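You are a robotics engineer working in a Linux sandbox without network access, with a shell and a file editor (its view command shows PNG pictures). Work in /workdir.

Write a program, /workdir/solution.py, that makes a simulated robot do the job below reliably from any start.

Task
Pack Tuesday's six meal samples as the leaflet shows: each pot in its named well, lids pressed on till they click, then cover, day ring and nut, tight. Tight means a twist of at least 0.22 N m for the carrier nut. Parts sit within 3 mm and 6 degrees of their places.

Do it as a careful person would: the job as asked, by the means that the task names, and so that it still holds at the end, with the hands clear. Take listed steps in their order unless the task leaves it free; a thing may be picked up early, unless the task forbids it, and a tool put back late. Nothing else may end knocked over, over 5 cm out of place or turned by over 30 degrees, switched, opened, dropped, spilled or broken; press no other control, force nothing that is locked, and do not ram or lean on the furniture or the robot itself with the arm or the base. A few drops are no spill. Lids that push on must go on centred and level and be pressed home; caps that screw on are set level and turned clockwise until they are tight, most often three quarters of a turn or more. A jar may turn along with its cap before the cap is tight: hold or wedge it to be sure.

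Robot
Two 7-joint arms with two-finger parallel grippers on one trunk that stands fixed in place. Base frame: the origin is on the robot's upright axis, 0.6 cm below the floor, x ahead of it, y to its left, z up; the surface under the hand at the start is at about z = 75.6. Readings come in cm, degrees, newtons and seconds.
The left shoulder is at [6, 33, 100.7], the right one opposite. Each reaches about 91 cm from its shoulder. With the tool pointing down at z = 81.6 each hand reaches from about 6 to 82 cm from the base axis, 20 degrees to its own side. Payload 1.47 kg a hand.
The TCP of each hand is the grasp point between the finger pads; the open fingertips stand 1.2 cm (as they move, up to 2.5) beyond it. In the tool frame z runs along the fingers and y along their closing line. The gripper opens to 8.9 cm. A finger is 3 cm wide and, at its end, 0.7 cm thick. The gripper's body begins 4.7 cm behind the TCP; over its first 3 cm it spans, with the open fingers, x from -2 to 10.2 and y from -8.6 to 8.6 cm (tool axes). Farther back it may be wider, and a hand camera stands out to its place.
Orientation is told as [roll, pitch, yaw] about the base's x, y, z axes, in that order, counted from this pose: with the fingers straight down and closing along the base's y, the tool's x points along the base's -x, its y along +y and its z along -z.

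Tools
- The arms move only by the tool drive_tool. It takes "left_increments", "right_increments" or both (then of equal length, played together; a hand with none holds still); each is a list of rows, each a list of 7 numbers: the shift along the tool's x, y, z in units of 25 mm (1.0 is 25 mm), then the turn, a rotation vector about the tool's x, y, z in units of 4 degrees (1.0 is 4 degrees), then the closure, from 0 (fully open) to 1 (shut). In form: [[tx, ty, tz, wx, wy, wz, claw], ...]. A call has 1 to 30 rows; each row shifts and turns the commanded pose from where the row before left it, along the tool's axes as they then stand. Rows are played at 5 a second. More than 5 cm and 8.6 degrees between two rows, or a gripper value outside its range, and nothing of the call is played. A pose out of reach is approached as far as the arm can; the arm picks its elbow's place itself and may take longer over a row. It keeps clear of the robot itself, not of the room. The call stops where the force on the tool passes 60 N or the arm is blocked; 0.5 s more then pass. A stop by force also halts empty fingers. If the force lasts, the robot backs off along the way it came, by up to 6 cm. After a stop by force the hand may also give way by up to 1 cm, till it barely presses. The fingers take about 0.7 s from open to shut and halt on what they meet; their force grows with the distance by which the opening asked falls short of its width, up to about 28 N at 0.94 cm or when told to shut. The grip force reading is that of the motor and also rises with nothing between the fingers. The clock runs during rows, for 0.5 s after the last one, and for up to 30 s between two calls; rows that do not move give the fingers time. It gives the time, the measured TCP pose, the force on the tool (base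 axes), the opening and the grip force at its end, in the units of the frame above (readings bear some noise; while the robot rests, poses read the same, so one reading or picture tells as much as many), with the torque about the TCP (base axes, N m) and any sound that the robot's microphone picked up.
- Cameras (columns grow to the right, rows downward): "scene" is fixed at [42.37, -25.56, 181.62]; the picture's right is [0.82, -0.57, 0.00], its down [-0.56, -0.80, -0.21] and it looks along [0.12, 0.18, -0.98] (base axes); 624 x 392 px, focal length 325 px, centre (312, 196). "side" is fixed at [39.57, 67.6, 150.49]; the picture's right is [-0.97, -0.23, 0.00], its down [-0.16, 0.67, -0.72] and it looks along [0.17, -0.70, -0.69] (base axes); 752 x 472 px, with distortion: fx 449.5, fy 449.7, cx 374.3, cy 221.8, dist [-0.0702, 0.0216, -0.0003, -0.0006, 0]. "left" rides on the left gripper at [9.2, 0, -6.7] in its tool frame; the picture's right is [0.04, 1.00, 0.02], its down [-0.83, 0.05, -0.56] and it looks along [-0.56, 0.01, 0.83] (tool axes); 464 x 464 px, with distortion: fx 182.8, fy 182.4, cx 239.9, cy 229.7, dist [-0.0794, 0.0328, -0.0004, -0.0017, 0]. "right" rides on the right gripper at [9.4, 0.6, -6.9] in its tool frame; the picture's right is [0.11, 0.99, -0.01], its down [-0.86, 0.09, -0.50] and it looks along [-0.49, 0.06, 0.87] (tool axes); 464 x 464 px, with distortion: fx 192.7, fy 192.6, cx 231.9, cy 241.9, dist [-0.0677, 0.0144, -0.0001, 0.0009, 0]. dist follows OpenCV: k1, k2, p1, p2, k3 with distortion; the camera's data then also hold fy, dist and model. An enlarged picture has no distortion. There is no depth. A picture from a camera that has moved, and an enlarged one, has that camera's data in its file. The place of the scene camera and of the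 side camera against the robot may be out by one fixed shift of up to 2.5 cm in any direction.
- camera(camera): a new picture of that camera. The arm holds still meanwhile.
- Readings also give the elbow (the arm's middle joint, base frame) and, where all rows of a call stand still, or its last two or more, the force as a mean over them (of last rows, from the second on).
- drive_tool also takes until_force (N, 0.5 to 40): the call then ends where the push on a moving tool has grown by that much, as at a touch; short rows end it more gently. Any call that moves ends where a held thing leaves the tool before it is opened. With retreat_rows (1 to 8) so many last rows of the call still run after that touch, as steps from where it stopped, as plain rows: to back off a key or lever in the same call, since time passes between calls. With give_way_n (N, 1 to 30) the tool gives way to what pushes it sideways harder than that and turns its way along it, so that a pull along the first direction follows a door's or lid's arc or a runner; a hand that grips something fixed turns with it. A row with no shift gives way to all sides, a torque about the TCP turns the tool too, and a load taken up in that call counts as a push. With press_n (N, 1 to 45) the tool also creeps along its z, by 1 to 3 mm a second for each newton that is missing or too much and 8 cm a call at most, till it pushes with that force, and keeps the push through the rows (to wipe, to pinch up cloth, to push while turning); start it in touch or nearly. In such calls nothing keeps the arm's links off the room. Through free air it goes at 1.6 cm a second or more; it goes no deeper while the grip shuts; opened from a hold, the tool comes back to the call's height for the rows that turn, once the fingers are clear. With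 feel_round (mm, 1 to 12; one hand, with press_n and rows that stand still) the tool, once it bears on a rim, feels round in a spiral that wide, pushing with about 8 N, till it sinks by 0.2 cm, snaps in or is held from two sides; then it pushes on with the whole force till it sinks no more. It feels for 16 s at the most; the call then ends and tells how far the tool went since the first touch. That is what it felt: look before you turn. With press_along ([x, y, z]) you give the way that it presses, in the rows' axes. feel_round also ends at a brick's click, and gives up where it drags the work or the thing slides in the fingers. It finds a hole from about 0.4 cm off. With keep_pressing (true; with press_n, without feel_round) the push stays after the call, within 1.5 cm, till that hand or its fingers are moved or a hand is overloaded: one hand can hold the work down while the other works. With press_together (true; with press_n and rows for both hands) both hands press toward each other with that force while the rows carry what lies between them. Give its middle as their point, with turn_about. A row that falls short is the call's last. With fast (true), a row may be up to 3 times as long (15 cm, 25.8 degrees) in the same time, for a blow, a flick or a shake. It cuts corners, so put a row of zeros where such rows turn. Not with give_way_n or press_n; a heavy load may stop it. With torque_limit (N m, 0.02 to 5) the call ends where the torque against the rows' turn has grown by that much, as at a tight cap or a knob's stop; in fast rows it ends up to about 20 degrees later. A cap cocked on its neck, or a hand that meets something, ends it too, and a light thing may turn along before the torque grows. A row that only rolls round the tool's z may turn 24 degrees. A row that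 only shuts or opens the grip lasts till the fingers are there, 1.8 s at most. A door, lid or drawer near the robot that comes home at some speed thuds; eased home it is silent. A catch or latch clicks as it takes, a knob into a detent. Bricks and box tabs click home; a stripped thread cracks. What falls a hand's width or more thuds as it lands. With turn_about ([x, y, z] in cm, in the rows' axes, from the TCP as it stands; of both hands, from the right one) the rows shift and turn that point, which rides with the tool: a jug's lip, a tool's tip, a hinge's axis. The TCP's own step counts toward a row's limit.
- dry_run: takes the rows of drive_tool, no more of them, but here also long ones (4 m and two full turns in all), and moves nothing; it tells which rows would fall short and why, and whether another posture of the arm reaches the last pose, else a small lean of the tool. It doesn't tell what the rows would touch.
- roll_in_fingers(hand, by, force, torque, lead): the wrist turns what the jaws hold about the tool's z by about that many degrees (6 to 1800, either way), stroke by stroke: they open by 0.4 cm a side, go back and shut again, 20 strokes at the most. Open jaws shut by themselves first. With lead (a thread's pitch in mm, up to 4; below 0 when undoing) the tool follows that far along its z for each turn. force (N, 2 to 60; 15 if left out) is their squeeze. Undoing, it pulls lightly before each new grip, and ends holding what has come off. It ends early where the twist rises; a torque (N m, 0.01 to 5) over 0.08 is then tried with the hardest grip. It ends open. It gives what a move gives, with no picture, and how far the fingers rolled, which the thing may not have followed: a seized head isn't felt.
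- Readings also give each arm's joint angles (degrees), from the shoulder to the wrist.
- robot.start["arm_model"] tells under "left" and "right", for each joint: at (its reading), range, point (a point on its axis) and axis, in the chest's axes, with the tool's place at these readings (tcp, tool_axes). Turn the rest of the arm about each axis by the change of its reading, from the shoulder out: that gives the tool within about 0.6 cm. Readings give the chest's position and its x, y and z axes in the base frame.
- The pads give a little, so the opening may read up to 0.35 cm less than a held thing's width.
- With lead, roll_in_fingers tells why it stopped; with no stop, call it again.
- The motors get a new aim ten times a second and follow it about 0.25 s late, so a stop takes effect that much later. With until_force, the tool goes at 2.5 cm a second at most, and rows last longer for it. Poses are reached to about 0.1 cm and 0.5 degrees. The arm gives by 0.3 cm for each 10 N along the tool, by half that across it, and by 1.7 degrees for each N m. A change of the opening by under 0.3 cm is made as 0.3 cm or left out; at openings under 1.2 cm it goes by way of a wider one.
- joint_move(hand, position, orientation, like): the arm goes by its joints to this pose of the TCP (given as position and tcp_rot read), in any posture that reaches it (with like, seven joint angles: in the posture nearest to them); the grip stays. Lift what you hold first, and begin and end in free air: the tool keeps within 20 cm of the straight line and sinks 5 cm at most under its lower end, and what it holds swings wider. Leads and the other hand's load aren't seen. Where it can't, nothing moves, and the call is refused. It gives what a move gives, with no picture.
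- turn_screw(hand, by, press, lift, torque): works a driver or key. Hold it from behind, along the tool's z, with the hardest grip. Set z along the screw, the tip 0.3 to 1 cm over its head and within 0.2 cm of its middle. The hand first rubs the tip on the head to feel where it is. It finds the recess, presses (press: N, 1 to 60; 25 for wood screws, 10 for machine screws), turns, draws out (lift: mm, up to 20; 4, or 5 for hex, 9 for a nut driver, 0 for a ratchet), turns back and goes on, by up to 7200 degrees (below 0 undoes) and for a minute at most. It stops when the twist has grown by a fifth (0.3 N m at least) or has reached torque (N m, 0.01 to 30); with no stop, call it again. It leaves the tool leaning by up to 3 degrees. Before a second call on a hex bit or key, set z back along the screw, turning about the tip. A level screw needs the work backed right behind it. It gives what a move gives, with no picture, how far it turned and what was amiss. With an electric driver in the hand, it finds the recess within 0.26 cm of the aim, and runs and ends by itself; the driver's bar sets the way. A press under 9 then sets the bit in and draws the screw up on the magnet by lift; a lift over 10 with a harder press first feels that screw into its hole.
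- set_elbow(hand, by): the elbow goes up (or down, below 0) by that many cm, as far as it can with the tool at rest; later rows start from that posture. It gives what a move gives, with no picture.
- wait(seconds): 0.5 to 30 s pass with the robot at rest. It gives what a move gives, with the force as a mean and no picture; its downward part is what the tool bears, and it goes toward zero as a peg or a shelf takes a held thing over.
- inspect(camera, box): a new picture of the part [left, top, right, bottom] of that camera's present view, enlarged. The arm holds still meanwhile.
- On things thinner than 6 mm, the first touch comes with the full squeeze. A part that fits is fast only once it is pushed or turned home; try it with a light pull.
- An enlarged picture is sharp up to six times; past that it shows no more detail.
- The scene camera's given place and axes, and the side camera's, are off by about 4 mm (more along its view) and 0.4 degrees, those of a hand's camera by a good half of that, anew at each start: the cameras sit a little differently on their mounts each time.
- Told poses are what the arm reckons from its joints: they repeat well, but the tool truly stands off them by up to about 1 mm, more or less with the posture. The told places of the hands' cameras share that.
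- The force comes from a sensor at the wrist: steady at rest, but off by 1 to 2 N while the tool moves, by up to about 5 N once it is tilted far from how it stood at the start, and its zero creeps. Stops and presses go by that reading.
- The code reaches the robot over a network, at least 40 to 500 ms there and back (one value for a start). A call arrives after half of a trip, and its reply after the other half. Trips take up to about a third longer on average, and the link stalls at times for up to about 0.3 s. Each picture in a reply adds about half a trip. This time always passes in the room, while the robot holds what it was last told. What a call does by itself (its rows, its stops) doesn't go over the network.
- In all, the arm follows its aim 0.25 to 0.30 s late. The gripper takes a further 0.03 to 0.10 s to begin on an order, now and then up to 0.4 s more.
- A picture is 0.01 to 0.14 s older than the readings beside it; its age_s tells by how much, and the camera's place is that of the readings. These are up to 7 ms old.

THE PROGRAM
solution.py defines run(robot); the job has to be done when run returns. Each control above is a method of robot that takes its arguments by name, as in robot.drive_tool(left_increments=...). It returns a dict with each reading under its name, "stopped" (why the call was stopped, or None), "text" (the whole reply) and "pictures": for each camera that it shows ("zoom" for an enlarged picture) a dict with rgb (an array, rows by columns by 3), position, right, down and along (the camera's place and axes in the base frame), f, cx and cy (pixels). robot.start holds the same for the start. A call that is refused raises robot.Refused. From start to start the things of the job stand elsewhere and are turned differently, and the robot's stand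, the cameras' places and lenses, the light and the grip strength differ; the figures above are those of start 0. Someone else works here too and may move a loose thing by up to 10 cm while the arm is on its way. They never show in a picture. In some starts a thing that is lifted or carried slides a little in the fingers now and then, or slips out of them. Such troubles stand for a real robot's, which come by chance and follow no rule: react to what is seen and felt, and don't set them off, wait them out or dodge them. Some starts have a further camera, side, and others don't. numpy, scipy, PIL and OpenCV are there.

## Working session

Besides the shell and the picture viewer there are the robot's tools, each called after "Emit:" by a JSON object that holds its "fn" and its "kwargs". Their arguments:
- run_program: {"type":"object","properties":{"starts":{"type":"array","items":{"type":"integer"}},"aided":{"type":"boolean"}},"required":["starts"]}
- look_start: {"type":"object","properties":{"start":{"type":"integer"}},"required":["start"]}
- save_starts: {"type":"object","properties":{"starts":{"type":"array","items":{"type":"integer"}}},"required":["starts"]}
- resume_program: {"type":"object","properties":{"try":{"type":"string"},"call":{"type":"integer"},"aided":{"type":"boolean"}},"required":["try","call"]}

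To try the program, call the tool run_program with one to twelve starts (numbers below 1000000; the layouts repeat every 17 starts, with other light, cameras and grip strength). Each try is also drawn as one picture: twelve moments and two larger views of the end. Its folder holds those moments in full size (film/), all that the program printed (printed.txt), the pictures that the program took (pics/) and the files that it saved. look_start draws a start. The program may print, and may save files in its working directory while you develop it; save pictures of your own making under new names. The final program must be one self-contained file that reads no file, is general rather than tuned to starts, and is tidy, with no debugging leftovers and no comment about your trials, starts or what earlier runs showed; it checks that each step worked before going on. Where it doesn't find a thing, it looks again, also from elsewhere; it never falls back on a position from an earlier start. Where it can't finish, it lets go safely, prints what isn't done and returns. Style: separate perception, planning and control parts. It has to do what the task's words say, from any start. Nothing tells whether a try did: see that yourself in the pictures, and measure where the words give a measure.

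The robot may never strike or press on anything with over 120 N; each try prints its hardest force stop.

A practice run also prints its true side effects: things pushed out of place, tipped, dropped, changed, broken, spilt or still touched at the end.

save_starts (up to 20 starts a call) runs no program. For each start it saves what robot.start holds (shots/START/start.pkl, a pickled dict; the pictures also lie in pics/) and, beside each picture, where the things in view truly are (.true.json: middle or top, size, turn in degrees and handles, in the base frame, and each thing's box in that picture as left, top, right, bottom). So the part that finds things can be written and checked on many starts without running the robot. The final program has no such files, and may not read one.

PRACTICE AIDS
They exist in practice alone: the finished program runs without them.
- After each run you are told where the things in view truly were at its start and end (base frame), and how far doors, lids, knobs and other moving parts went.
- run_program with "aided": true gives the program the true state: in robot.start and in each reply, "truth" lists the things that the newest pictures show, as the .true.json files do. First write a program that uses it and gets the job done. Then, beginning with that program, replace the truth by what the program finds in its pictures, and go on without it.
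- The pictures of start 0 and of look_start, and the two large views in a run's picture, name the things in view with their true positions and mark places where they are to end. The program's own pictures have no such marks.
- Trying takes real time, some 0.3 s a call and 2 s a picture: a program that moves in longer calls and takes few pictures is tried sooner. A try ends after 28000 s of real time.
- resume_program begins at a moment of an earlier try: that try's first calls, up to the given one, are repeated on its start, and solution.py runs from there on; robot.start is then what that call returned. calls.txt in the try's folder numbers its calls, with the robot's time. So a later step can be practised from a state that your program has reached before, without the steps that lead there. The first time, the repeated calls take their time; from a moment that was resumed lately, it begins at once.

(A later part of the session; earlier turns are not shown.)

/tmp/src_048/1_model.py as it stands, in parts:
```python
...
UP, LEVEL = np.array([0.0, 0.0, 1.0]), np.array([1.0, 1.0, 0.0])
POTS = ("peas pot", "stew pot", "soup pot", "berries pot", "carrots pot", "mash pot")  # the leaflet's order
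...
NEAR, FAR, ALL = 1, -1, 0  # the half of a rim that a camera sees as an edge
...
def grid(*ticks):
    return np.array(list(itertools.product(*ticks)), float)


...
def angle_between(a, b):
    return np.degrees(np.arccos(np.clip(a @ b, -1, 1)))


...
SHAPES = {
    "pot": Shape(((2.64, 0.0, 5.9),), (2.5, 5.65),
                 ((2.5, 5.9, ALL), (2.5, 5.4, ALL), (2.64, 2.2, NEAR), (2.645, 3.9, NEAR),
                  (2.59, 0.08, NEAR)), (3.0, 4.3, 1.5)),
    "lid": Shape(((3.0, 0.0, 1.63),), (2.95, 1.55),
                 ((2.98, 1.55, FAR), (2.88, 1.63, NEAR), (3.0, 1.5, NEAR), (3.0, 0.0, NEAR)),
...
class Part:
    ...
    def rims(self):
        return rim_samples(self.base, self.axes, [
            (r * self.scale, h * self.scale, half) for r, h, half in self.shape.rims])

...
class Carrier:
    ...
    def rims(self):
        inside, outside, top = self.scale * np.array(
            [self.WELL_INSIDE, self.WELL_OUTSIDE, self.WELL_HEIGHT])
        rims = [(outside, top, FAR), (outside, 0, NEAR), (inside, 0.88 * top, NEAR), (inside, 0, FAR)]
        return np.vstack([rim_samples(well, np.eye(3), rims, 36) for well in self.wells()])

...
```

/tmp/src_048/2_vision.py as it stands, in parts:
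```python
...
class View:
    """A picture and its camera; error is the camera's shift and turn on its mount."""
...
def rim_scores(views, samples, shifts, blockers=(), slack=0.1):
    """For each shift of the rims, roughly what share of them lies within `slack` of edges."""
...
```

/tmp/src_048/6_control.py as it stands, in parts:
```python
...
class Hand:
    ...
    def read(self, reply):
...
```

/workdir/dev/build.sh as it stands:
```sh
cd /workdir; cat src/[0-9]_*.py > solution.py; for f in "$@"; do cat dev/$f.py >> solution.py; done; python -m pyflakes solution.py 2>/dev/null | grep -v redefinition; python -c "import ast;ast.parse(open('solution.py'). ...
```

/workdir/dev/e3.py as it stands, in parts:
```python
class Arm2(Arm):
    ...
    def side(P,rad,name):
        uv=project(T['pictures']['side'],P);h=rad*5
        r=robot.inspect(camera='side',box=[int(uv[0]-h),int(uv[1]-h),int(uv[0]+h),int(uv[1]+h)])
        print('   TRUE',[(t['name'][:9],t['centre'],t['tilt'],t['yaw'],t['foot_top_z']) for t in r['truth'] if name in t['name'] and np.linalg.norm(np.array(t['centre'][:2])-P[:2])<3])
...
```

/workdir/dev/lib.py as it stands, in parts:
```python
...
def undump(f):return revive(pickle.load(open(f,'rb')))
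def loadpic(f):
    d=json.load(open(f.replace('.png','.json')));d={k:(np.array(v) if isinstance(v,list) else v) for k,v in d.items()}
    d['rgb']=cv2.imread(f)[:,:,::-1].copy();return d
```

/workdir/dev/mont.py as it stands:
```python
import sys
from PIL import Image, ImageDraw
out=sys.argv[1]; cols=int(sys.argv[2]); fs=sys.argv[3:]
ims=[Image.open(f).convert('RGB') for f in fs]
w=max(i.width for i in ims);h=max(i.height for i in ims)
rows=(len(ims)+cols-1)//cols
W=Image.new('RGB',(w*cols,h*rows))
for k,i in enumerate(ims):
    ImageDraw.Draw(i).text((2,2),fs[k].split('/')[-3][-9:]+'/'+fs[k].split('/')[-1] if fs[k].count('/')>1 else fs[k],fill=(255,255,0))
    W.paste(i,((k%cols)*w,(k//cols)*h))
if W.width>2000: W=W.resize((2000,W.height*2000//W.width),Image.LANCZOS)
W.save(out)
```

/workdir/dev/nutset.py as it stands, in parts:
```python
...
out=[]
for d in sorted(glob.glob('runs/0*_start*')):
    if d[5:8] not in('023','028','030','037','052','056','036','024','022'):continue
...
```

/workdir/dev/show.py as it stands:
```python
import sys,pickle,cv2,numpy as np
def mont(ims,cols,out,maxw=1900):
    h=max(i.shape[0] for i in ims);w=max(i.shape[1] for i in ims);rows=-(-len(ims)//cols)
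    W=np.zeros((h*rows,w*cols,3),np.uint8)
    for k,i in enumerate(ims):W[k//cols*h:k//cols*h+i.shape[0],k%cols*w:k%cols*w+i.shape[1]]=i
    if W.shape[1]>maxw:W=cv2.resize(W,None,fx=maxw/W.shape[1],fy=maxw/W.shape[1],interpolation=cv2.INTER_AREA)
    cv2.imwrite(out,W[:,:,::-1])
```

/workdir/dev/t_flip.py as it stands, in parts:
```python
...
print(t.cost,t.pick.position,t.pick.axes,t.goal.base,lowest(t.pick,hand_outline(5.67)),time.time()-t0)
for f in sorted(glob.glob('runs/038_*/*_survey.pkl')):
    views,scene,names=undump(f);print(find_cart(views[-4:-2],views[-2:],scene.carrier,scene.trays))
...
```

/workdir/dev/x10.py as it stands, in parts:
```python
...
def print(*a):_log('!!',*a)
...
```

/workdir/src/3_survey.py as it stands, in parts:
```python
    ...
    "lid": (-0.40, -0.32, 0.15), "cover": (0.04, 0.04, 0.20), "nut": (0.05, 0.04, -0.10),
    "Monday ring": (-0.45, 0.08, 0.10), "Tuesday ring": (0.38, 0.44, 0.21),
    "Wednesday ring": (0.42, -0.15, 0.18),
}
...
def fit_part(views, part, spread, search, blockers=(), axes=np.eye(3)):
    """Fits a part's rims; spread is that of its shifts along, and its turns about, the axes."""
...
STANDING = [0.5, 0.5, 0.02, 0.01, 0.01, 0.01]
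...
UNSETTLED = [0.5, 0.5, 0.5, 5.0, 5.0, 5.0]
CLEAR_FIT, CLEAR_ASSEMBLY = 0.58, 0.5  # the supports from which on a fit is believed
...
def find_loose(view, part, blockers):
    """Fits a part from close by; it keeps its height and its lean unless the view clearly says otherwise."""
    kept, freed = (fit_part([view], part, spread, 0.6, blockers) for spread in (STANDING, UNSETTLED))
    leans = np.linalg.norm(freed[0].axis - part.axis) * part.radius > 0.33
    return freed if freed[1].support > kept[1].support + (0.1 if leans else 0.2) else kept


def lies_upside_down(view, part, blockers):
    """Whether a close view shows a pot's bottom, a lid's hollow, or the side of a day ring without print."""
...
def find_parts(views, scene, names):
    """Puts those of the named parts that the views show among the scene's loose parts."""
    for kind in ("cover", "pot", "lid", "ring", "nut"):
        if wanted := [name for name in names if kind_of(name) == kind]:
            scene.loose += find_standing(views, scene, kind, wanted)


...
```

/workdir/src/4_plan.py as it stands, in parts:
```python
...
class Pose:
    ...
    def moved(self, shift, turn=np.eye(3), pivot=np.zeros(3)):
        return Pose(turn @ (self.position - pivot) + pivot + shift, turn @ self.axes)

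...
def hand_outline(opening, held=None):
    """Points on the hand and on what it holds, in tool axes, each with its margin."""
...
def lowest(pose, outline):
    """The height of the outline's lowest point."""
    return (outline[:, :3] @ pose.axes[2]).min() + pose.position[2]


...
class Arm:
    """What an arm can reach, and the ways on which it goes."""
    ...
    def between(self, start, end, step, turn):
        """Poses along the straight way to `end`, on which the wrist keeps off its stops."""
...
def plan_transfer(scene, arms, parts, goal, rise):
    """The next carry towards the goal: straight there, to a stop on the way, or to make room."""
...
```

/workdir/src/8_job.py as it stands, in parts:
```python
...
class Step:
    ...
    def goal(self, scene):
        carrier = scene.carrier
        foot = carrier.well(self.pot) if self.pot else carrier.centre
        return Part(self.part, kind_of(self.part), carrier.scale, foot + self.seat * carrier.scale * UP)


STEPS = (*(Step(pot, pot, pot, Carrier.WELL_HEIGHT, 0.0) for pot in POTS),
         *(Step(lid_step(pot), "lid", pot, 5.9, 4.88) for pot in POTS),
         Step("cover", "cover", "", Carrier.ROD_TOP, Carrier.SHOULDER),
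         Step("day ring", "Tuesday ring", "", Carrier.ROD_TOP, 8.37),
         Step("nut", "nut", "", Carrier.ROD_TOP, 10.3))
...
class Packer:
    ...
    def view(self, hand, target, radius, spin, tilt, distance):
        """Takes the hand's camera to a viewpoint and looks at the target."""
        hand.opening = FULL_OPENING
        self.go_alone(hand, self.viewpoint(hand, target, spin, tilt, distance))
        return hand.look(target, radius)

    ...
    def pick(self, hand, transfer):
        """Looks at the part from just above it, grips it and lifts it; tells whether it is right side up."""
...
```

```bash
cd /workdir && cat > dev/c4.py <<'E'
exec(open('/workdir/dev/lib.py').read())
def old(view, part, blockers):
    kept, freed = (fit_part([view], part, spread, 0.6, blockers) for spread in (STANDING, UNSETTLED))
    leans = np.linalg.norm(freed[0].axis - part.axis) * part.radius > 0.33
    return freed if freed[1].support > kept[1].support + (0.1 if leans else 0.2) else kept
fs=[f for f in sorted(glob.glob('runs/*/*_loose.pkl'))][::-1]
n=0
for f in fs[int(sys.argv[1])::2]:
    try:v,p,bl=undump(f)
    except Exception as e:continue
    if not hasattr(p,'clarity'):p.clarity=1
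    n+=1
    (a,fa),(b,fb)=old(v,p,bl),find_loose(v,p,bl)
    ua,ub=(bool(lies_upside_down(v,x,bl)) for x in (a,b))
    if (fa.support>CLEAR_FIT)!=(fb.support>CLEAR_FIT) or fb.support>CLEAR_FIT and (np.linalg.norm(a.middle-b.middle)>.12 or ua or ub):
        print(f[5:],p.name,'| old %.2f'%fa.support,a.middle-p.middle,'%.0f'%angle_between(a.axis,UP),ua,'| new %.2f'%fb.support,b.middle-p.middle,'%.0f'%angle_between(b.axis,UP),ub,flush=True)
print(n)
E
dev/E <<'E'
sub(3, """SEATED = [""", """AT_ANY_HEIGHT = [0.5, 0.5, 0.5, 0.01, 0.01, 0.01]
SEATED = [""")
sub(3, """    kept, freed = (fit_part([view], part, spread, 0.6, blockers) for spread in (STANDING, UNSETTLED))
""", """    shifts = grid(*[np.linspace(-0.8, 0.8, 17)] * 2, [0]) @ view.axes.T
    nearby = part.moved(shifts[rim_scores([view], part.rims(), shifts, blockers).argmax()])
    kept, shifted, freed = (fit_part([view], guess, spread, 0.6, blockers) for guess, spread
                            in ((part, STANDING), (nearby, AT_ANY_HEIGHT), (part, UNSETTLED)))
    off_height = abs(shifted[0].base[2] - part.base[2]) > 0.25
    if shifted[1].support > kept[1].support + (0.0 if off_height else 0.08):
        kept = shifted
""")
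E
export OMP_NUM_THREADS=1; timeout 560 python dev/c4.py 0 > out/c40.txt & timeout 560 python dev/c4.py 1 > out/c41.txt; wait; sort out/c40.txt out/c41.txt
```

```text
027_start12/369_loose.pkl nut | old 0.71 [ 0.12 -0.19 -0.05] 0 False | new 0.78 [ 0.12 -0.   -0.34] 0 False
027_start13/354_loose.pkl nut | old 0.69 [-0.02  0.37 -0.04] 0 False | new 0.74 [ 0.01  0.17 -0.3 ] 0 False
027_start2/078_loose.pkl soup | old 0.82 [-0.04 -0.07 -0.08] 0 False | new 0.94 [-0.02  0.01 -0.27] 0 False
027_start2/164_loose.pkl carrots | old 0.66 [ 0.13 -0.04 -0.06] 71 False | new 0.82 [ 0.22 -0.   -0.43] 71 False
027_start9/063_loose.pkl stew | old 0.84 [ 0.04  0.06 -0.05] 0 False | new 0.95 [ 0.07  0.14 -0.24] 0 False
029_start16/085_loose.pkl stew pot | old 0.86 [-0.06  0.04 -0.04] 0 False | new 0.94 [-0.06  0.13 -0.22] 0 False
031_start250004/081_loose.pkl stew pot | old 0.84 [-0.01  0.06 -0.03] 0 False | new 0.92 [ 0.01  0.16 -0.25] 0 False
038_start461126/101_loose.pkl berries pot | old 0.80 [-0.05 -0.08 -0.02] 0 False | new 0.85 [-0.07  0.04 -0.26] 0 False
038_start461126/157_loose.pkl mash pot | old 0.69 [-0.27 -0.04 -0.05] 90 False | new 0.79 [-0.25 -0.11 -0.3 ] 90 False
041_start561132/232_loose.pkl lid | old 0.89 [-0.14  0.   -0.05] 0 True | new 0.89 [-0.14  0.   -0.05] 0 True
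042_start4/084_loose.pkl Tuesday ring | old 0.74 [-0.05  0.   -0.  ] 0 True | new 0.74 [-0.05  0.   -0.  ] 0 True
042_start4/132_loose.pkl peas pot | old 0.60 [ 0.04  0.05 -0.01] 0 True | new 0.60 [ 0.04  0.05 -0.01] 0 True
042_start5/084_loose.pkl Tuesday ring | old 0.70 [-0.   -0.02 -0.  ] 0 True | new 0.70 [-0.   -0.02 -0.  ] 0 True
042_start5/128_loose.pkl peas pot | old 0.63 [ 0.1  -0.01  0.05] 0 True | new 0.63 [ 0.1  -0.01  0.05] 0 True
043_start17/223_loose.pkl carrots pot | old 0.40 [-0.16 -0.25 -0.01] 6 True | new 0.59 [-0.29 -0.34 -1.24] 6 False
043_start18/250_loose.pkl lid | old 0.86 [ 0.04 -0.03  0.  ] 0 True | new 0.86 [ 0.04 -0.03  0.  ] 0 True
043_start18/460_loose.pkl lid | old 0.96 [ 0.02 -0.04  0.02] 0 True | new 0.96 [ 0.02 -0.04  0.02] 0 True
043_start18/536_loose.pkl lid | old 0.91 [-0.08 -0.11  0.03] 0 True | new 0.91 [-0.08 -0.11  0.03] 0 True
043_start20/303_loose.pkl lid | old 0.89 [ 0.03  0.02 -0.  ] 0 True | new 0.89 [ 0.03  0.02 -0.  ] 0 True
043_start22/527_loose.pkl lid | old 0.94 [-0.03  0.05  0.01] 0 True | new 0.94 [-0.03  0.05  0.01] 0 True
043_start23/464_loose.pkl lid | old 0.62 [ 0.13  0.18 -0.54] 16 True | new 0.64 [ 0.35  0.22 -1.11] 9 True
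043_start23/521_loose.pkl lid | old 0.73 [-0.01 -0.07 -0.01] 13 True | new 0.91 [ 0.46 -0.04 -0.83] 13 False
043_start23/552_loose.pkl lid | old 0.53 [0.03 0.   0.  ] 5 True | new 0.62 [-0.12  0.95 -0.38] 5 False
043_start24/214_loose.pkl mash pot | old 0.70 [ 0.   -0.33 -0.1 ] 89 False | new 0.75 [ 0.02 -0.24 -0.47] 89 False
043_start24/337_loose.pkl lid | old 0.74 [-0.12  0.12 -0.04] 0 False | new 0.95 [-0.2   0.12 -0.23] 0 False
043_start25/310_loose.pkl lid | old 0.74 [-0.62  0.83 -1.59] 19 True | new 0.74 [-0.62  0.83 -1.59] 19 True
043_start25/336_loose.pkl lid | old 0.67 [-0.    0.03  0.  ] 10 False | new 0.70 [ 0.48  0.05 -0.67] 10 False
048_start29/179_loose.pkl stew pot | old 0.68 [-0.22  0.3  -0.04] 90 False | new 0.72 [-0.19  0.32 -0.26] 90 False
048_start29/225_loose.pkl soup pot | old 0.87 [ 0.07  0.03 -0.12] 88 False | new 0.96 [-0.08 -0.09 -0.25] 88 False
048_start30/091_loose.pkl peas pot | old 0.60 [-0.05  0.07  0.01] 2 True | new 0.60 [-0.05  0.07  0.01] 2 True
048_start33/212_loose.pkl carrots pot | old 0.66 [-0.13 -0.48 -0.06] 90 False | new 0.72 [-0.06 -0.51 -0.34] 90 False
049_start27/155_loose.pkl stew pot | old 0.69 [-0.37 -0.17 -0.04] 90 False | new 0.73 [-0.32 -0.18 -0.37] 90 False
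050_start30/093_loose.pkl peas pot | old 0.60 [-0.01  0.12  0.01] 1 True | new 0.63 [ 0.09  0.02 -0.34] 1 True
055_start222222/315_loose.pkl lid | old 0.89 [-0.49  0.21 -0.02] 0 True | new 0.89 [-0.49  0.21 -0.02] 0 True
055_start222222/356_loose.pkl lid | old 0.95 [0.07 0.03 0.  ] 0 True | new 0.95 [0.07 0.03 0.  ] 0 True
057_start633357/060_loose.pkl peas pot | old 0.82 [-0.08  0.15 -0.05] 0 False | new 0.91 [-0.09  0.23 -0.22] 0 False
057_start633357/141_loose.pkl lid | old 0.74 [-0.47 -0.29  0.01] 0 False | new 0.87 [-0.3  -0.02 -0.24] 0 False
057_start633357/188_loose.pkl lid | old 0.72 [-0.1  -0.18  0.03] 0 False | new 0.83 [-0.05  0.11 -0.14] 0 False
057_start633357/289_loose.pkl lid | old 0.77 [-0.01  0.04  0.01] 0 False | new 0.86 [-0.18 -0.13  0.26] 0 False
057_start633357/311_loose.pkl cover | old 0.75 [ 0.04 -0.08 -0.07] 0 False | new 0.92 [ 0.09  0.09 -0.26] 0 False
057_start633357/340_loose.pkl nut | old 0.41 [-0.09  0.05  0.  ] 0 False | new 0.90 [-0.08 -0.14 -0.53] 0 False
374
375
```

```bash
cd /workdir && grep -n "def find_loose" -A16 src/3_survey.py; ls runs/057_start433345/*_loose.jpg | tail -3; python dev/mont.py out/m1.png 3 $(ls runs/057_start433345/*_loose.jpg | tail -3); cat runs/0[2-5]*/log.txt | grep -E "PLAN nut" | sed -E 's/ +/ /g' | cut -d' ' -f3-12 | sort -k5 | awk '{print}' | tail -70 | cut -c1-70 | column -c 200
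```

```text
131:def find_loose(view, part, blockers):
132-    """Fits a part from close by; it keeps its height and its lean unless the view clearly says otherwise."""
133-    shifts = grid(*[np.linspace(-0.8, 0.8, 17)] * 2, [0]) @ view.axes.T
134-    nearby = part.moved(shifts[rim_scores([view], part.rims(), shifts, blockers).argmax()])
135-    kept, shifted, freed = (fit_part([view], guess, spread, 0.6, blockers) for guess, spread
136-                            in ((part, STANDING), (nearby, AT_ANY_HEIGHT), (part, UNSETTLED)))
137-    off_height = abs(shifted[0].base[2] - part.base[2]) > 0.25
138-    if shifted[1].support > kept[1].support + (0.0 if off_height else 0.08):
139-        kept = shifted
140-    leans = np.linalg.norm(freed[0].axis - part.axis) * part.radius > 0.33
141-    return freed if freed[1].support > kept[1].support + (0.1 if leans else 0.2) else kept
142-
143-
144-def lies_upside_down(view, part, blockers):
145-    """Whether a close view shows a pot's bottom, a lid's hollow, or the side of a day ring without print."""
146-    def support(rims, spread, search):
147-        edges = rim_samples(part.base, part.axes, np.multiply(rims, [part.scale, part.scale, 1]))
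runs/057_start433345/331_loose.jpg
runs/057_start433345/358_loose.jpg
runs/057_start433345/386_loose.jpgbash: column: command not found
```

View /workdir/out/m1.png

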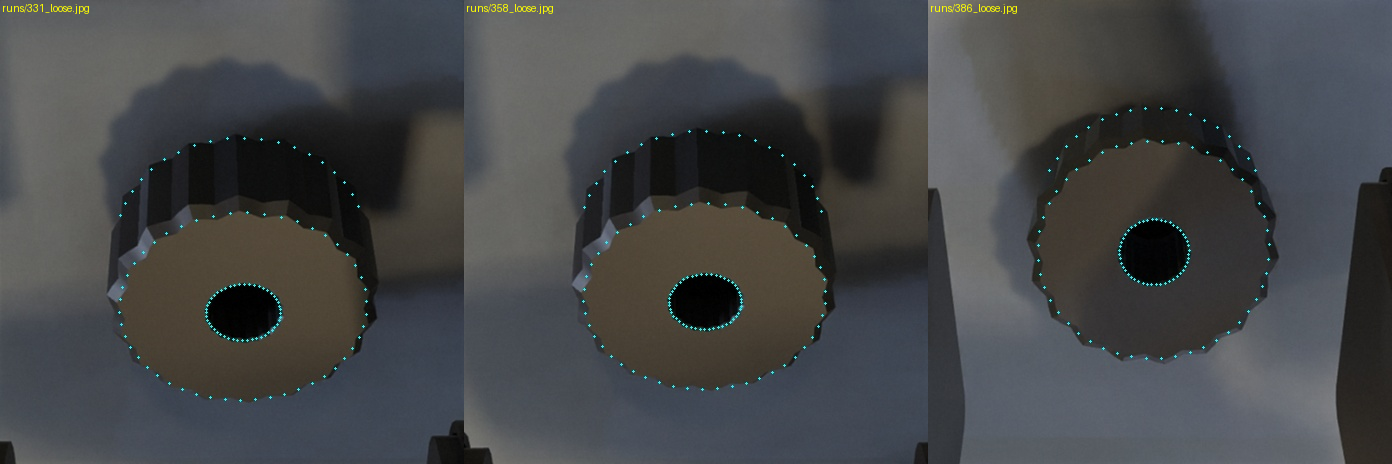

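```bash
cd /workdir && dev/E <<'E'
between(3, "def find_loose(", "def lies_upside_down(", '''def find_loose(view, part, blockers):
    """Fits a part from close by; it keeps its height and its lean unless the view clearly says otherwise."""
    kept, freed = (fit_part([view], part, spread, 0.6, blockers) for spread in (STANDING, UNSETTLED))
    if angle_between(part.axis, UP) < 0.5:
        shifts = grid(*[np.linspace(-0.8, 0.8, 17)] * 2, [0]) @ view.axes.T
        nearby = part.moved(shifts[rim_scores([view], part.rims(), shifts, blockers).argmax()])
        shifted = fit_part([view], nearby, AT_ANY_HEIGHT, 0.6, blockers)
        kept = shifted if shifted[1].support > kept[1].support + 0.08 else kept
    leans = np.linalg.norm(freed[0].axis - part.axis) * part.radius > 0.33
    return freed if freed[1].support > kept[1].support + (0.1 if leans else 0.2) else kept


''')
E
grep -n "def find_loose" -B10 -A16 src/3_survey.py
cat > dev/c5.py <<'E'
exec(open('/workdir/dev/lib.py').read())
ds=[d for d in sorted(glob.glob('runs/0*_start*')) if d[5:8] in('024','036','057','055')]
for d in ds[int(sys.argv[1])::2]:
    fs=sorted(glob.glob(d+'/*_survey.pkl'))
    try:
        views,scene,names=undump(fs[0])
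        scene.loose=[];find_parts(views,scene,['Monday ring','Tuesday ring','Wednesday ring','nut','cover'])
        scene.carrier=replace(scene.carrier,names=tuple(POTS))
        scene.loose=[p for p in scene.loose if p.name not in('Tuesday ring','cover')]
        scene.packed={s.name:s.goal(scene) for s in STEPS[:-1]}
        nut=[p for p in scene.loose if p.name=='nut'];st=STEPS[-1];goal=st.goal(scene)
        o=[]
        for tips in ((0.4,1.15),(0.4,0.75,1.15)):
            SHAPES['nut']=replace(SHAPES['nut'],tips=tips)
            t=plan_transfer(scene,[Arm('left'),Arm('right')],nut,goal,(st.entry-st.seat)*goal.scale+2)
            h=(lowest(t.pick,hand_outline(goal.grip_width))-t.part.base[2])/goal.scale
            o.append('%s c%.1f tilt %.0f tips %.2f %s'%(t.arm.side[0],t.cost,angle_between(t.pick.axes[:,2],-UP),h,t.goal is goal))
        print(d[5:],'k%.2f'%goal.scale,nut[0].base,' | '.join(o),flush=True)
    except Exception as e:print(d,'ERR',repr(e)[:80])
E
export OMP_NUM_THREADS=1; timeout 500 python dev/c5.py 0 > out/c50.txt & timeout 500 python dev/c5.py 1 > out/c51.txt; wait; sort out/c50.txt out/c51.txt
```

```text
121-STANDING = [0.5, 0.5, 0.02, 0.01, 0.01, 0.01]
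122-AT_ANY_HEIGHT = [0.5, 0.5, 0.5, 0.01, 0.01, 0.01]
123-SEATED = [0.1, 0.1, 0.05, 0.01, 0.01, 0.01]
124-ON_THREAD = [0.08, 0.08, 0.4, 0.01, 0.01, 0.01]
125-IN_HAND = [0.3, 0.05, 0.3, 0.5, 3.0, 0.5]  # in tool axes
126-UNSETTLED = [0.5, 0.5, 0.5, 5.0, 5.0, 5.0]
127-CLEAR_FIT, CLEAR_ASSEMBLY = 0.58, 0.5  # the supports from which on a fit is believed
128-SURE_SIGHT = 0.54  # a part that seems to stand, but less clearly than this, may have fallen over
129-
130-
131:def find_loose(view, part, blockers):
132-    """Fits a part from close by; it keeps its height and its lean unless the view clearly says otherwise."""
133-    kept, freed = (fit_part([view], part, spread, 0.6, blockers) for spread in (STANDING, UNSETTLED))
134-    if angle_between(part.axis, UP) < 0.5:
135-        shifts = grid(*[np.linspace(-0.8, 0.8, 17)] * 2, [0]) @ view.axes.T
136-        nearby = part.moved(shifts[rim_scores([view], part.rims(), shifts, blockers).argmax()])
137-        shifted = fit_part([view], nearby, AT_ANY_HEIGHT, 0.6, blockers)
138-        kept = shifted if shifted[1].support > kept[1].support + 0.08 else kept
139-    leans = np.linalg.norm(freed[0].axis - part.axis) * part.radius > 0.33
140-    return freed if freed[1].support > kept[1].support + (0.1 if leans else 0.2) else kept
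141-
142-
143-def lies_upside_down(view, part, blockers):
144-    """Whether a close view shows a pot's bottom, a lid's hollow, or the side of a day ring without print."""
145-    def support(rims, spread, search):
146-        edges = rim_samples(part.base, part.axes, np.multiply(rims, [part.scale, part.scale, 1]))
147-        return fit_rims([view], lambda shift: edges + np.r_[shift, np.zeros(7)], [spread] * 3, search,
024_start108 k1.02 [ 66.51 -21.41  75.47] r c1.2 tilt 20 tips 0.40 True | r c1.2 tilt 20 tips 0.40 True
024_start109 k1.02 [76.61 -4.31 76.49] r c2.1 tilt 28 tips 0.40 True | r c2.1 tilt 28 tips 0.40 True
024_start110 k1.00 [ 64.81 -19.    75.21] r c1.5 tilt 20 tips 0.40 True | r c1.5 tilt 20 tips 0.40 True
024_start111 k0.98 [76.   -9.64 76.52] r c1.6 tilt 20 tips 0.40 True | r c1.6 tilt 20 tips 0.40 True
024_start113 k1.00 [ 77.74 -11.15  76.28] r c2.7 tilt 34 tips 0.40 True | r c2.7 tilt 34 tips 0.40 True
024_start114 k0.88 [72.02 -9.   76.34] r c1.5 tilt 20 tips 0.40 True | r c1.5 tilt 20 tips 0.40 True
024_start115 k0.89 [ 60.45 -22.56  75.86] r c0.4 tilt 10 tips 0.40 True | r c0.4 tilt 10 tips 0.40 True
024_start120 k0.92 [66.93  0.52 74.65] l c1.1 tilt 20 tips 0.40 True | l c1.1 tilt 20 tips 0.40 True
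024_start121 k0.93 [61.01 -6.16 76.14] l c0.4 tilt 10 tips 0.40 True | l c0.4 tilt 10 tips 0.40 True
024_start123 k1.00 [ 77.09 -18.03  75.39] r c1.5 tilt 20 tips 0.40 True | r c1.5 tilt 20 tips 0.40 True
036_start119012 k0.88 [71.98 -8.9  76.36] r c1.4 tilt 20 tips 0.40 True | r c1.4 tilt 20 tips 0.40 True
036_start170000 k1.00 [ 76.9  -22.63  76.18] r c2.7 tilt 34 tips 0.40 True | r c2.7 tilt 34 tips 0.40 True
036_start17015 k0.88 [74.76 -9.97 75.27] r c1.3 tilt 10 tips 1.15 False | r c1.9 tilt 20 tips 0.75 True
036_start340001 k0.92 [66.76  0.63 74.76] l c1.1 tilt 20 tips 0.40 True | l c1.1 tilt 20 tips 0.40 True
036_start34009 k0.98 [75.89 -9.55 76.57] r c1.6 tilt 20 tips 0.40 True | r c1.6 tilt 20 tips 0.40 True
036_start510006 k1.02 [ 66.46 -21.44  75.54] r c1.9 tilt 28 tips 0.40 True | r c1.9 tilt 28 tips 0.40 True
036_start680007 k1.02 [76.49 -4.45 76.53] r c2.1 tilt 28 tips 0.40 True | r c2.1 tilt 28 tips 0.40 True
036_start68004 k1.00 [ 76.99 -17.91  75.49] r c1.5 tilt 20 tips 0.40 True | r c1.5 tilt 20 tips 0.40 True
036_start85001 k0.92 [66.87  0.49 74.74] l c1.1 tilt 20 tips 0.40 True | l c1.1 tilt 20 tips 0.40 True
036_start850012 k0.88 [72.02 -9.01 76.46] r c1.6 tilt 20 tips 0.40 True | r c1.6 tilt 20 tips 0.40 True
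055_start222222 k0.87 [74.65 -9.99 75.31] l c3.0 tilt 34 tips 0.40 True | l c3.0 tilt 34 tips 0.40 True
057_start433345 k0.88 [ 74.61 -10.1   75.34] r c1.3 tilt 10 tips 1.15 False | r c1.9 tilt 20 tips 0.75 True
057_start633357 k1.00 [ 64.84 -10.21  74.38] l c1.8 tilt 28 tips 0.40 True | l c1.8 tilt 28 tips 0.40 True
```

```bash
cd /workdir && dev/E <<'E'
sub(1, "(0.46, 1.9, ALL)), (0.4, 1.15)),", "(0.46, 1.9, ALL)), (0.4, 0.75, 1.15)),")
E
export OMP_NUM_THREADS=1; timeout 500 python dev/c4.py 0 > out/c40.txt & timeout 500 python dev/c4.py 1 > out/c41.txt; wait; sort out/c40.txt out/c41.txt | grep -v "True .*True"
cat > dev/nutviews.py <<'E'
exec(open('/workdir/dev/lib.py').read())
P='runs/056_start633357/pics/'
for n in (351,376,402,427,453,478):
    v=View(loadpic(P+f'{n}_zoom.png'),np.array([0.19,-0.04,0.49,-0.73,-0.71,0.58]))
    part=Part('nut','nut',0.997,np.array([64.84,-10.21,74.4]))
    seen,fit=find_loose(v,part,[])
    print(n,seen.base-part.base,round(fit.support,2))
E
python dev/nutviews.py; bash dev/build.sh && python dev/lint.py; bash dev/build.sh debug
```

```text
027_start2/078_loose.pkl soup | old 0.82 [-0.04 -0.07 -0.08] 0 False | new 0.94 [-0.02  0.01 -0.27] 0 False
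027_start9/063_loose.pkl stew | old 0.84 [ 0.04  0.06 -0.05] 0 False | new 0.95 [ 0.07  0.14 -0.24] 0 False
029_start16/085_loose.pkl stew pot | old 0.86 [-0.06  0.04 -0.04] 0 False | new 0.94 [-0.06  0.13 -0.22] 0 False
031_start250004/081_loose.pkl stew pot | old 0.84 [-0.01  0.06 -0.03] 0 False | new 0.92 [ 0.01  0.16 -0.25] 0 False
043_start24/337_loose.pkl lid | old 0.74 [-0.12  0.12 -0.04] 0 False | new 0.95 [-0.2   0.12 -0.23] 0 False
057_start633357/060_loose.pkl peas pot | old 0.82 [-0.08  0.15 -0.05] 0 False | new 0.91 [-0.09  0.23 -0.22] 0 False
057_start633357/141_loose.pkl lid | old 0.74 [-0.47 -0.29  0.01] 0 False | new 0.87 [-0.3  -0.02 -0.24] 0 False
057_start633357/188_loose.pkl lid | old 0.72 [-0.1  -0.18  0.03] 0 False | new 0.83 [-0.05  0.11 -0.14] 0 False
057_start633357/289_loose.pkl lid | old 0.77 [-0.01  0.04  0.01] 0 False | new 0.86 [-0.18 -0.13  0.26] 0 False
057_start633357/311_loose.pkl cover | old 0.75 [ 0.04 -0.08 -0.07] 0 False | new 0.92 [ 0.09  0.09 -0.26] 0 False
057_start633357/340_loose.pkl nut | old 0.41 [-0.09  0.05  0.  ] 0 False | new 0.90 [-0.08 -0.14 -0.53] 0 False
374
375
351 [-0.02 -0.1  -0.56] 0.91
376 [-0.03 -0.11 -0.52] 0.92
402 [-0.09 -0.12 -0.57] 0.89
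427 [-0.02 -0.14 -0.57] 0.92
453 [-0.04 -0.12 -0.52] 0.89
478 [-0.05 -0.13 -0.52] 0.9
UNDEFINED self in top 191
UNDEFINED self in top 290
unused globals set()
unused members set()
unknown attributes {'joint_move', 'drive_tool', 'start', 'inspect', 'Refused', 'camera'}
```

Emit:
{"fn": "run_program", "kwargs": {"starts": [633357,433345], "aided": true}}

```text
start 633357: the program ran to its end; ended at 852 s after 403 calls; force stops 0; side effects: none; picture: runs/058_start633357/film.png
truly, at the start (base frame, cm): sample carrier middle [47.5, 8.4, 80.3], turned -101.0 degrees; soup sample pot middle [50.6, -26.8, 77.5], turned -135.0 degrees; stew sample pot middle [44.5, 34.6, 77.5], turned -14.0 degrees; peas sample pot middle [45.3, 42.3, 77.5], turned 157.0 degrees; mash sample pot middle [43.1, 23.6, 77.5], turned -132.0 degrees; carrots sample pot middle [46.3, -9.3, 77.5], turned -140.0 degrees; berries sample pot middle [49.4, -16.5, 77.5], turned -61.0 degrees; carrier cover middle [55.6, 31.7, 75.5], turned 70.0 degrees; tuesday ring middle [56.0, -16.7, 75.2], turned -12.0 degrees; sample lid middle [34.4, 22.9, 75.4], turned -21.0 degrees; sample lid middle [35.0, 40.0, 75.4], turned 39.0 degrees; sample lid middle [34.5, 30.9, 75.4], turned -43.0 degrees; sample lid middle [41.1, -26.9, 75.4], turned 11.0 degrees; sample lid middle [36.7, -10.8, 75.4], turned 160.0 degrees; sample lid middle [40.7, -19.6, 75.4], turned 52.0 degrees; carrier nut middle [64.9, -10.5, 75.5], turned 134.0 degrees
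truly, at the end (base frame, cm): sample carrier middle [47.5, 8.4, 80.3], turned -101.0 degrees; soup sample pot middle [48.8, 15.5, 78.3], turned -105.0 degrees; stew sample pot middle [54.3, 10.7, 78.3], turned -38.0 degrees; peas sample pot middle [52.9, 3.6, 78.3], turned 103.0 degrees; mash sample pot middle [46.0, 1.3, 78.3], turned -179.0 degrees; carrots sample pot middle [40.5, 6.1, 78.3], turned -128.0 degrees; berries sample pot middle [42.0, 13.2, 78.3], turned -30.0 degrees; carrier cover middle [47.4, 8.4, 82.7], turned 45.0 degrees; tuesday ring middle [47.5, 8.4, 84.3], turned 17.0 degrees; sample lid middle [46.0, 1.3, 80.9], turned -86.0 degrees; sample lid middle [54.3, 10.7, 80.9], turned 87.0 degrees; sample lid middle [42.0, 13.2, 80.9], turned -38.0 degrees; sample lid middle [48.8, 15.5, 80.9], turned 65.0 degrees; sample lid middle [40.5, 6.1, 80.9], turned -140.0 degrees; sample lid middle [52.9, 3.6, 80.9], turned 28.0 degrees; carrier nut middle [47.5, 8.4, 85.9], turned 0.0 degrees
852 All is packed, every lid clicked and the nut took 0.54 N m.

start 433345: the program ran to its end; ended at 959 s after 406 calls; force stops 0; side effects: none; picture: runs/058_start433345/film.png
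truly, at the start (base frame, cm): sample carrier middle [66.0, 10.1, 80.4], turned -106.0 degrees; soup sample pot middle [62.9, -17.3, 77.9], turned 99.0 degrees; stew sample pot middle [57.4, 34.2, 77.9], turned -174.0 degrees; peas sample pot middle [61.4, 39.7, 77.9], turned 133.0 degrees; mash sample pot middle [56.3, 27.8, 77.9], turned -176.0 degrees; carrots sample pot middle [65.0, -25.0, 77.9], turned -15.0 degrees; berries sample pot middle [59.5, -10.3, 77.9], turned -122.0 degrees; carrier cover middle [70.3, 32.6, 76.2], turned -7.0 degrees; tuesday ring middle [69.8, -15.1, 75.9], turned 112.0 degrees; sample lid middle [49.7, 27.2, 76.0], turned 146.0 degrees; sample lid middle [49.8, 42.4, 76.0], turned 76.0 degrees; sample lid middle [50.3, 35.3, 76.0], turned -158.0 degrees; sample lid middle [56.7, -25.4, 76.0], turned 116.0 degrees; sample lid middle [51.3, -11.9, 76.0], turned 107.0 degrees; sample lid middle [55.5, -18.7, 76.0], turned 75.0 degrees; carrier nut middle [74.8, -10.0, 76.2], turned 177.0 degrees
truly, at the end (base frame, cm): sample carrier middle [66.0, 10.1, 80.4], turned -106.0 degrees; soup sample pot middle [67.6, 16.3, 78.6], turned -146.0 degrees; stew sample pot middle [72.1, 11.7, 78.6], turned 180.0 degrees; peas sample pot middle [70.4, 5.5, 78.6], turned -178.0 degrees; mash sample pot middle [64.1, 3.9, 78.6], turned 119.0 degrees; carrots sample pot middle [59.7, 8.5, 78.6], turned -68.0 degrees; berries sample pot middle [61.4, 14.7, 78.6], turned -117.0 degrees; carrier cover middle [66.0, 10.0, 82.5], turned -30.0 degrees; tuesday ring middle [65.9, 10.0, 83.9], turned 173.0 degrees; sample lid middle [72.1, 11.7, 80.9], turned -136.0 degrees; sample lid middle [64.1, 3.9, 80.9], turned -55.0 degrees; sample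 lid middle [67.6, 16.3, 80.9], turned 154.0 degrees; sample lid middle [61.4, 14.7, 80.9], turned 39.0 degrees; sample lid middle [59.7, 8.5, 80.9], turned 35.0 degrees; sample lid middle [70.4, 5.5, 80.9], turned 3.0 degrees; carrier nut middle [66.0, 10.1, 85.3], turned 43.0 degrees
959 All is packed, every lid clicked and the nut took 0.38 N m.
```

```bash
cd /workdir && bash dev/build.sh && python dev/lint.py; grep -nE "open\(|truth|pickle|_log|imwrite|debug" solution.py; awk 'length>112' solution.py | wc -l; cp solution.py out/cand_059.py; md5sum solution.py
```

```text
UNDEFINED self in top 191
UNDEFINED self in top 290
unused globals set()
unused members set()
unknown attributes {'Refused', 'drive_tool', 'start', 'inspect', 'camera', 'joint_move'}
0
99bfff1142b1a7e7c22d3b98d33e5d74  solution.py
```

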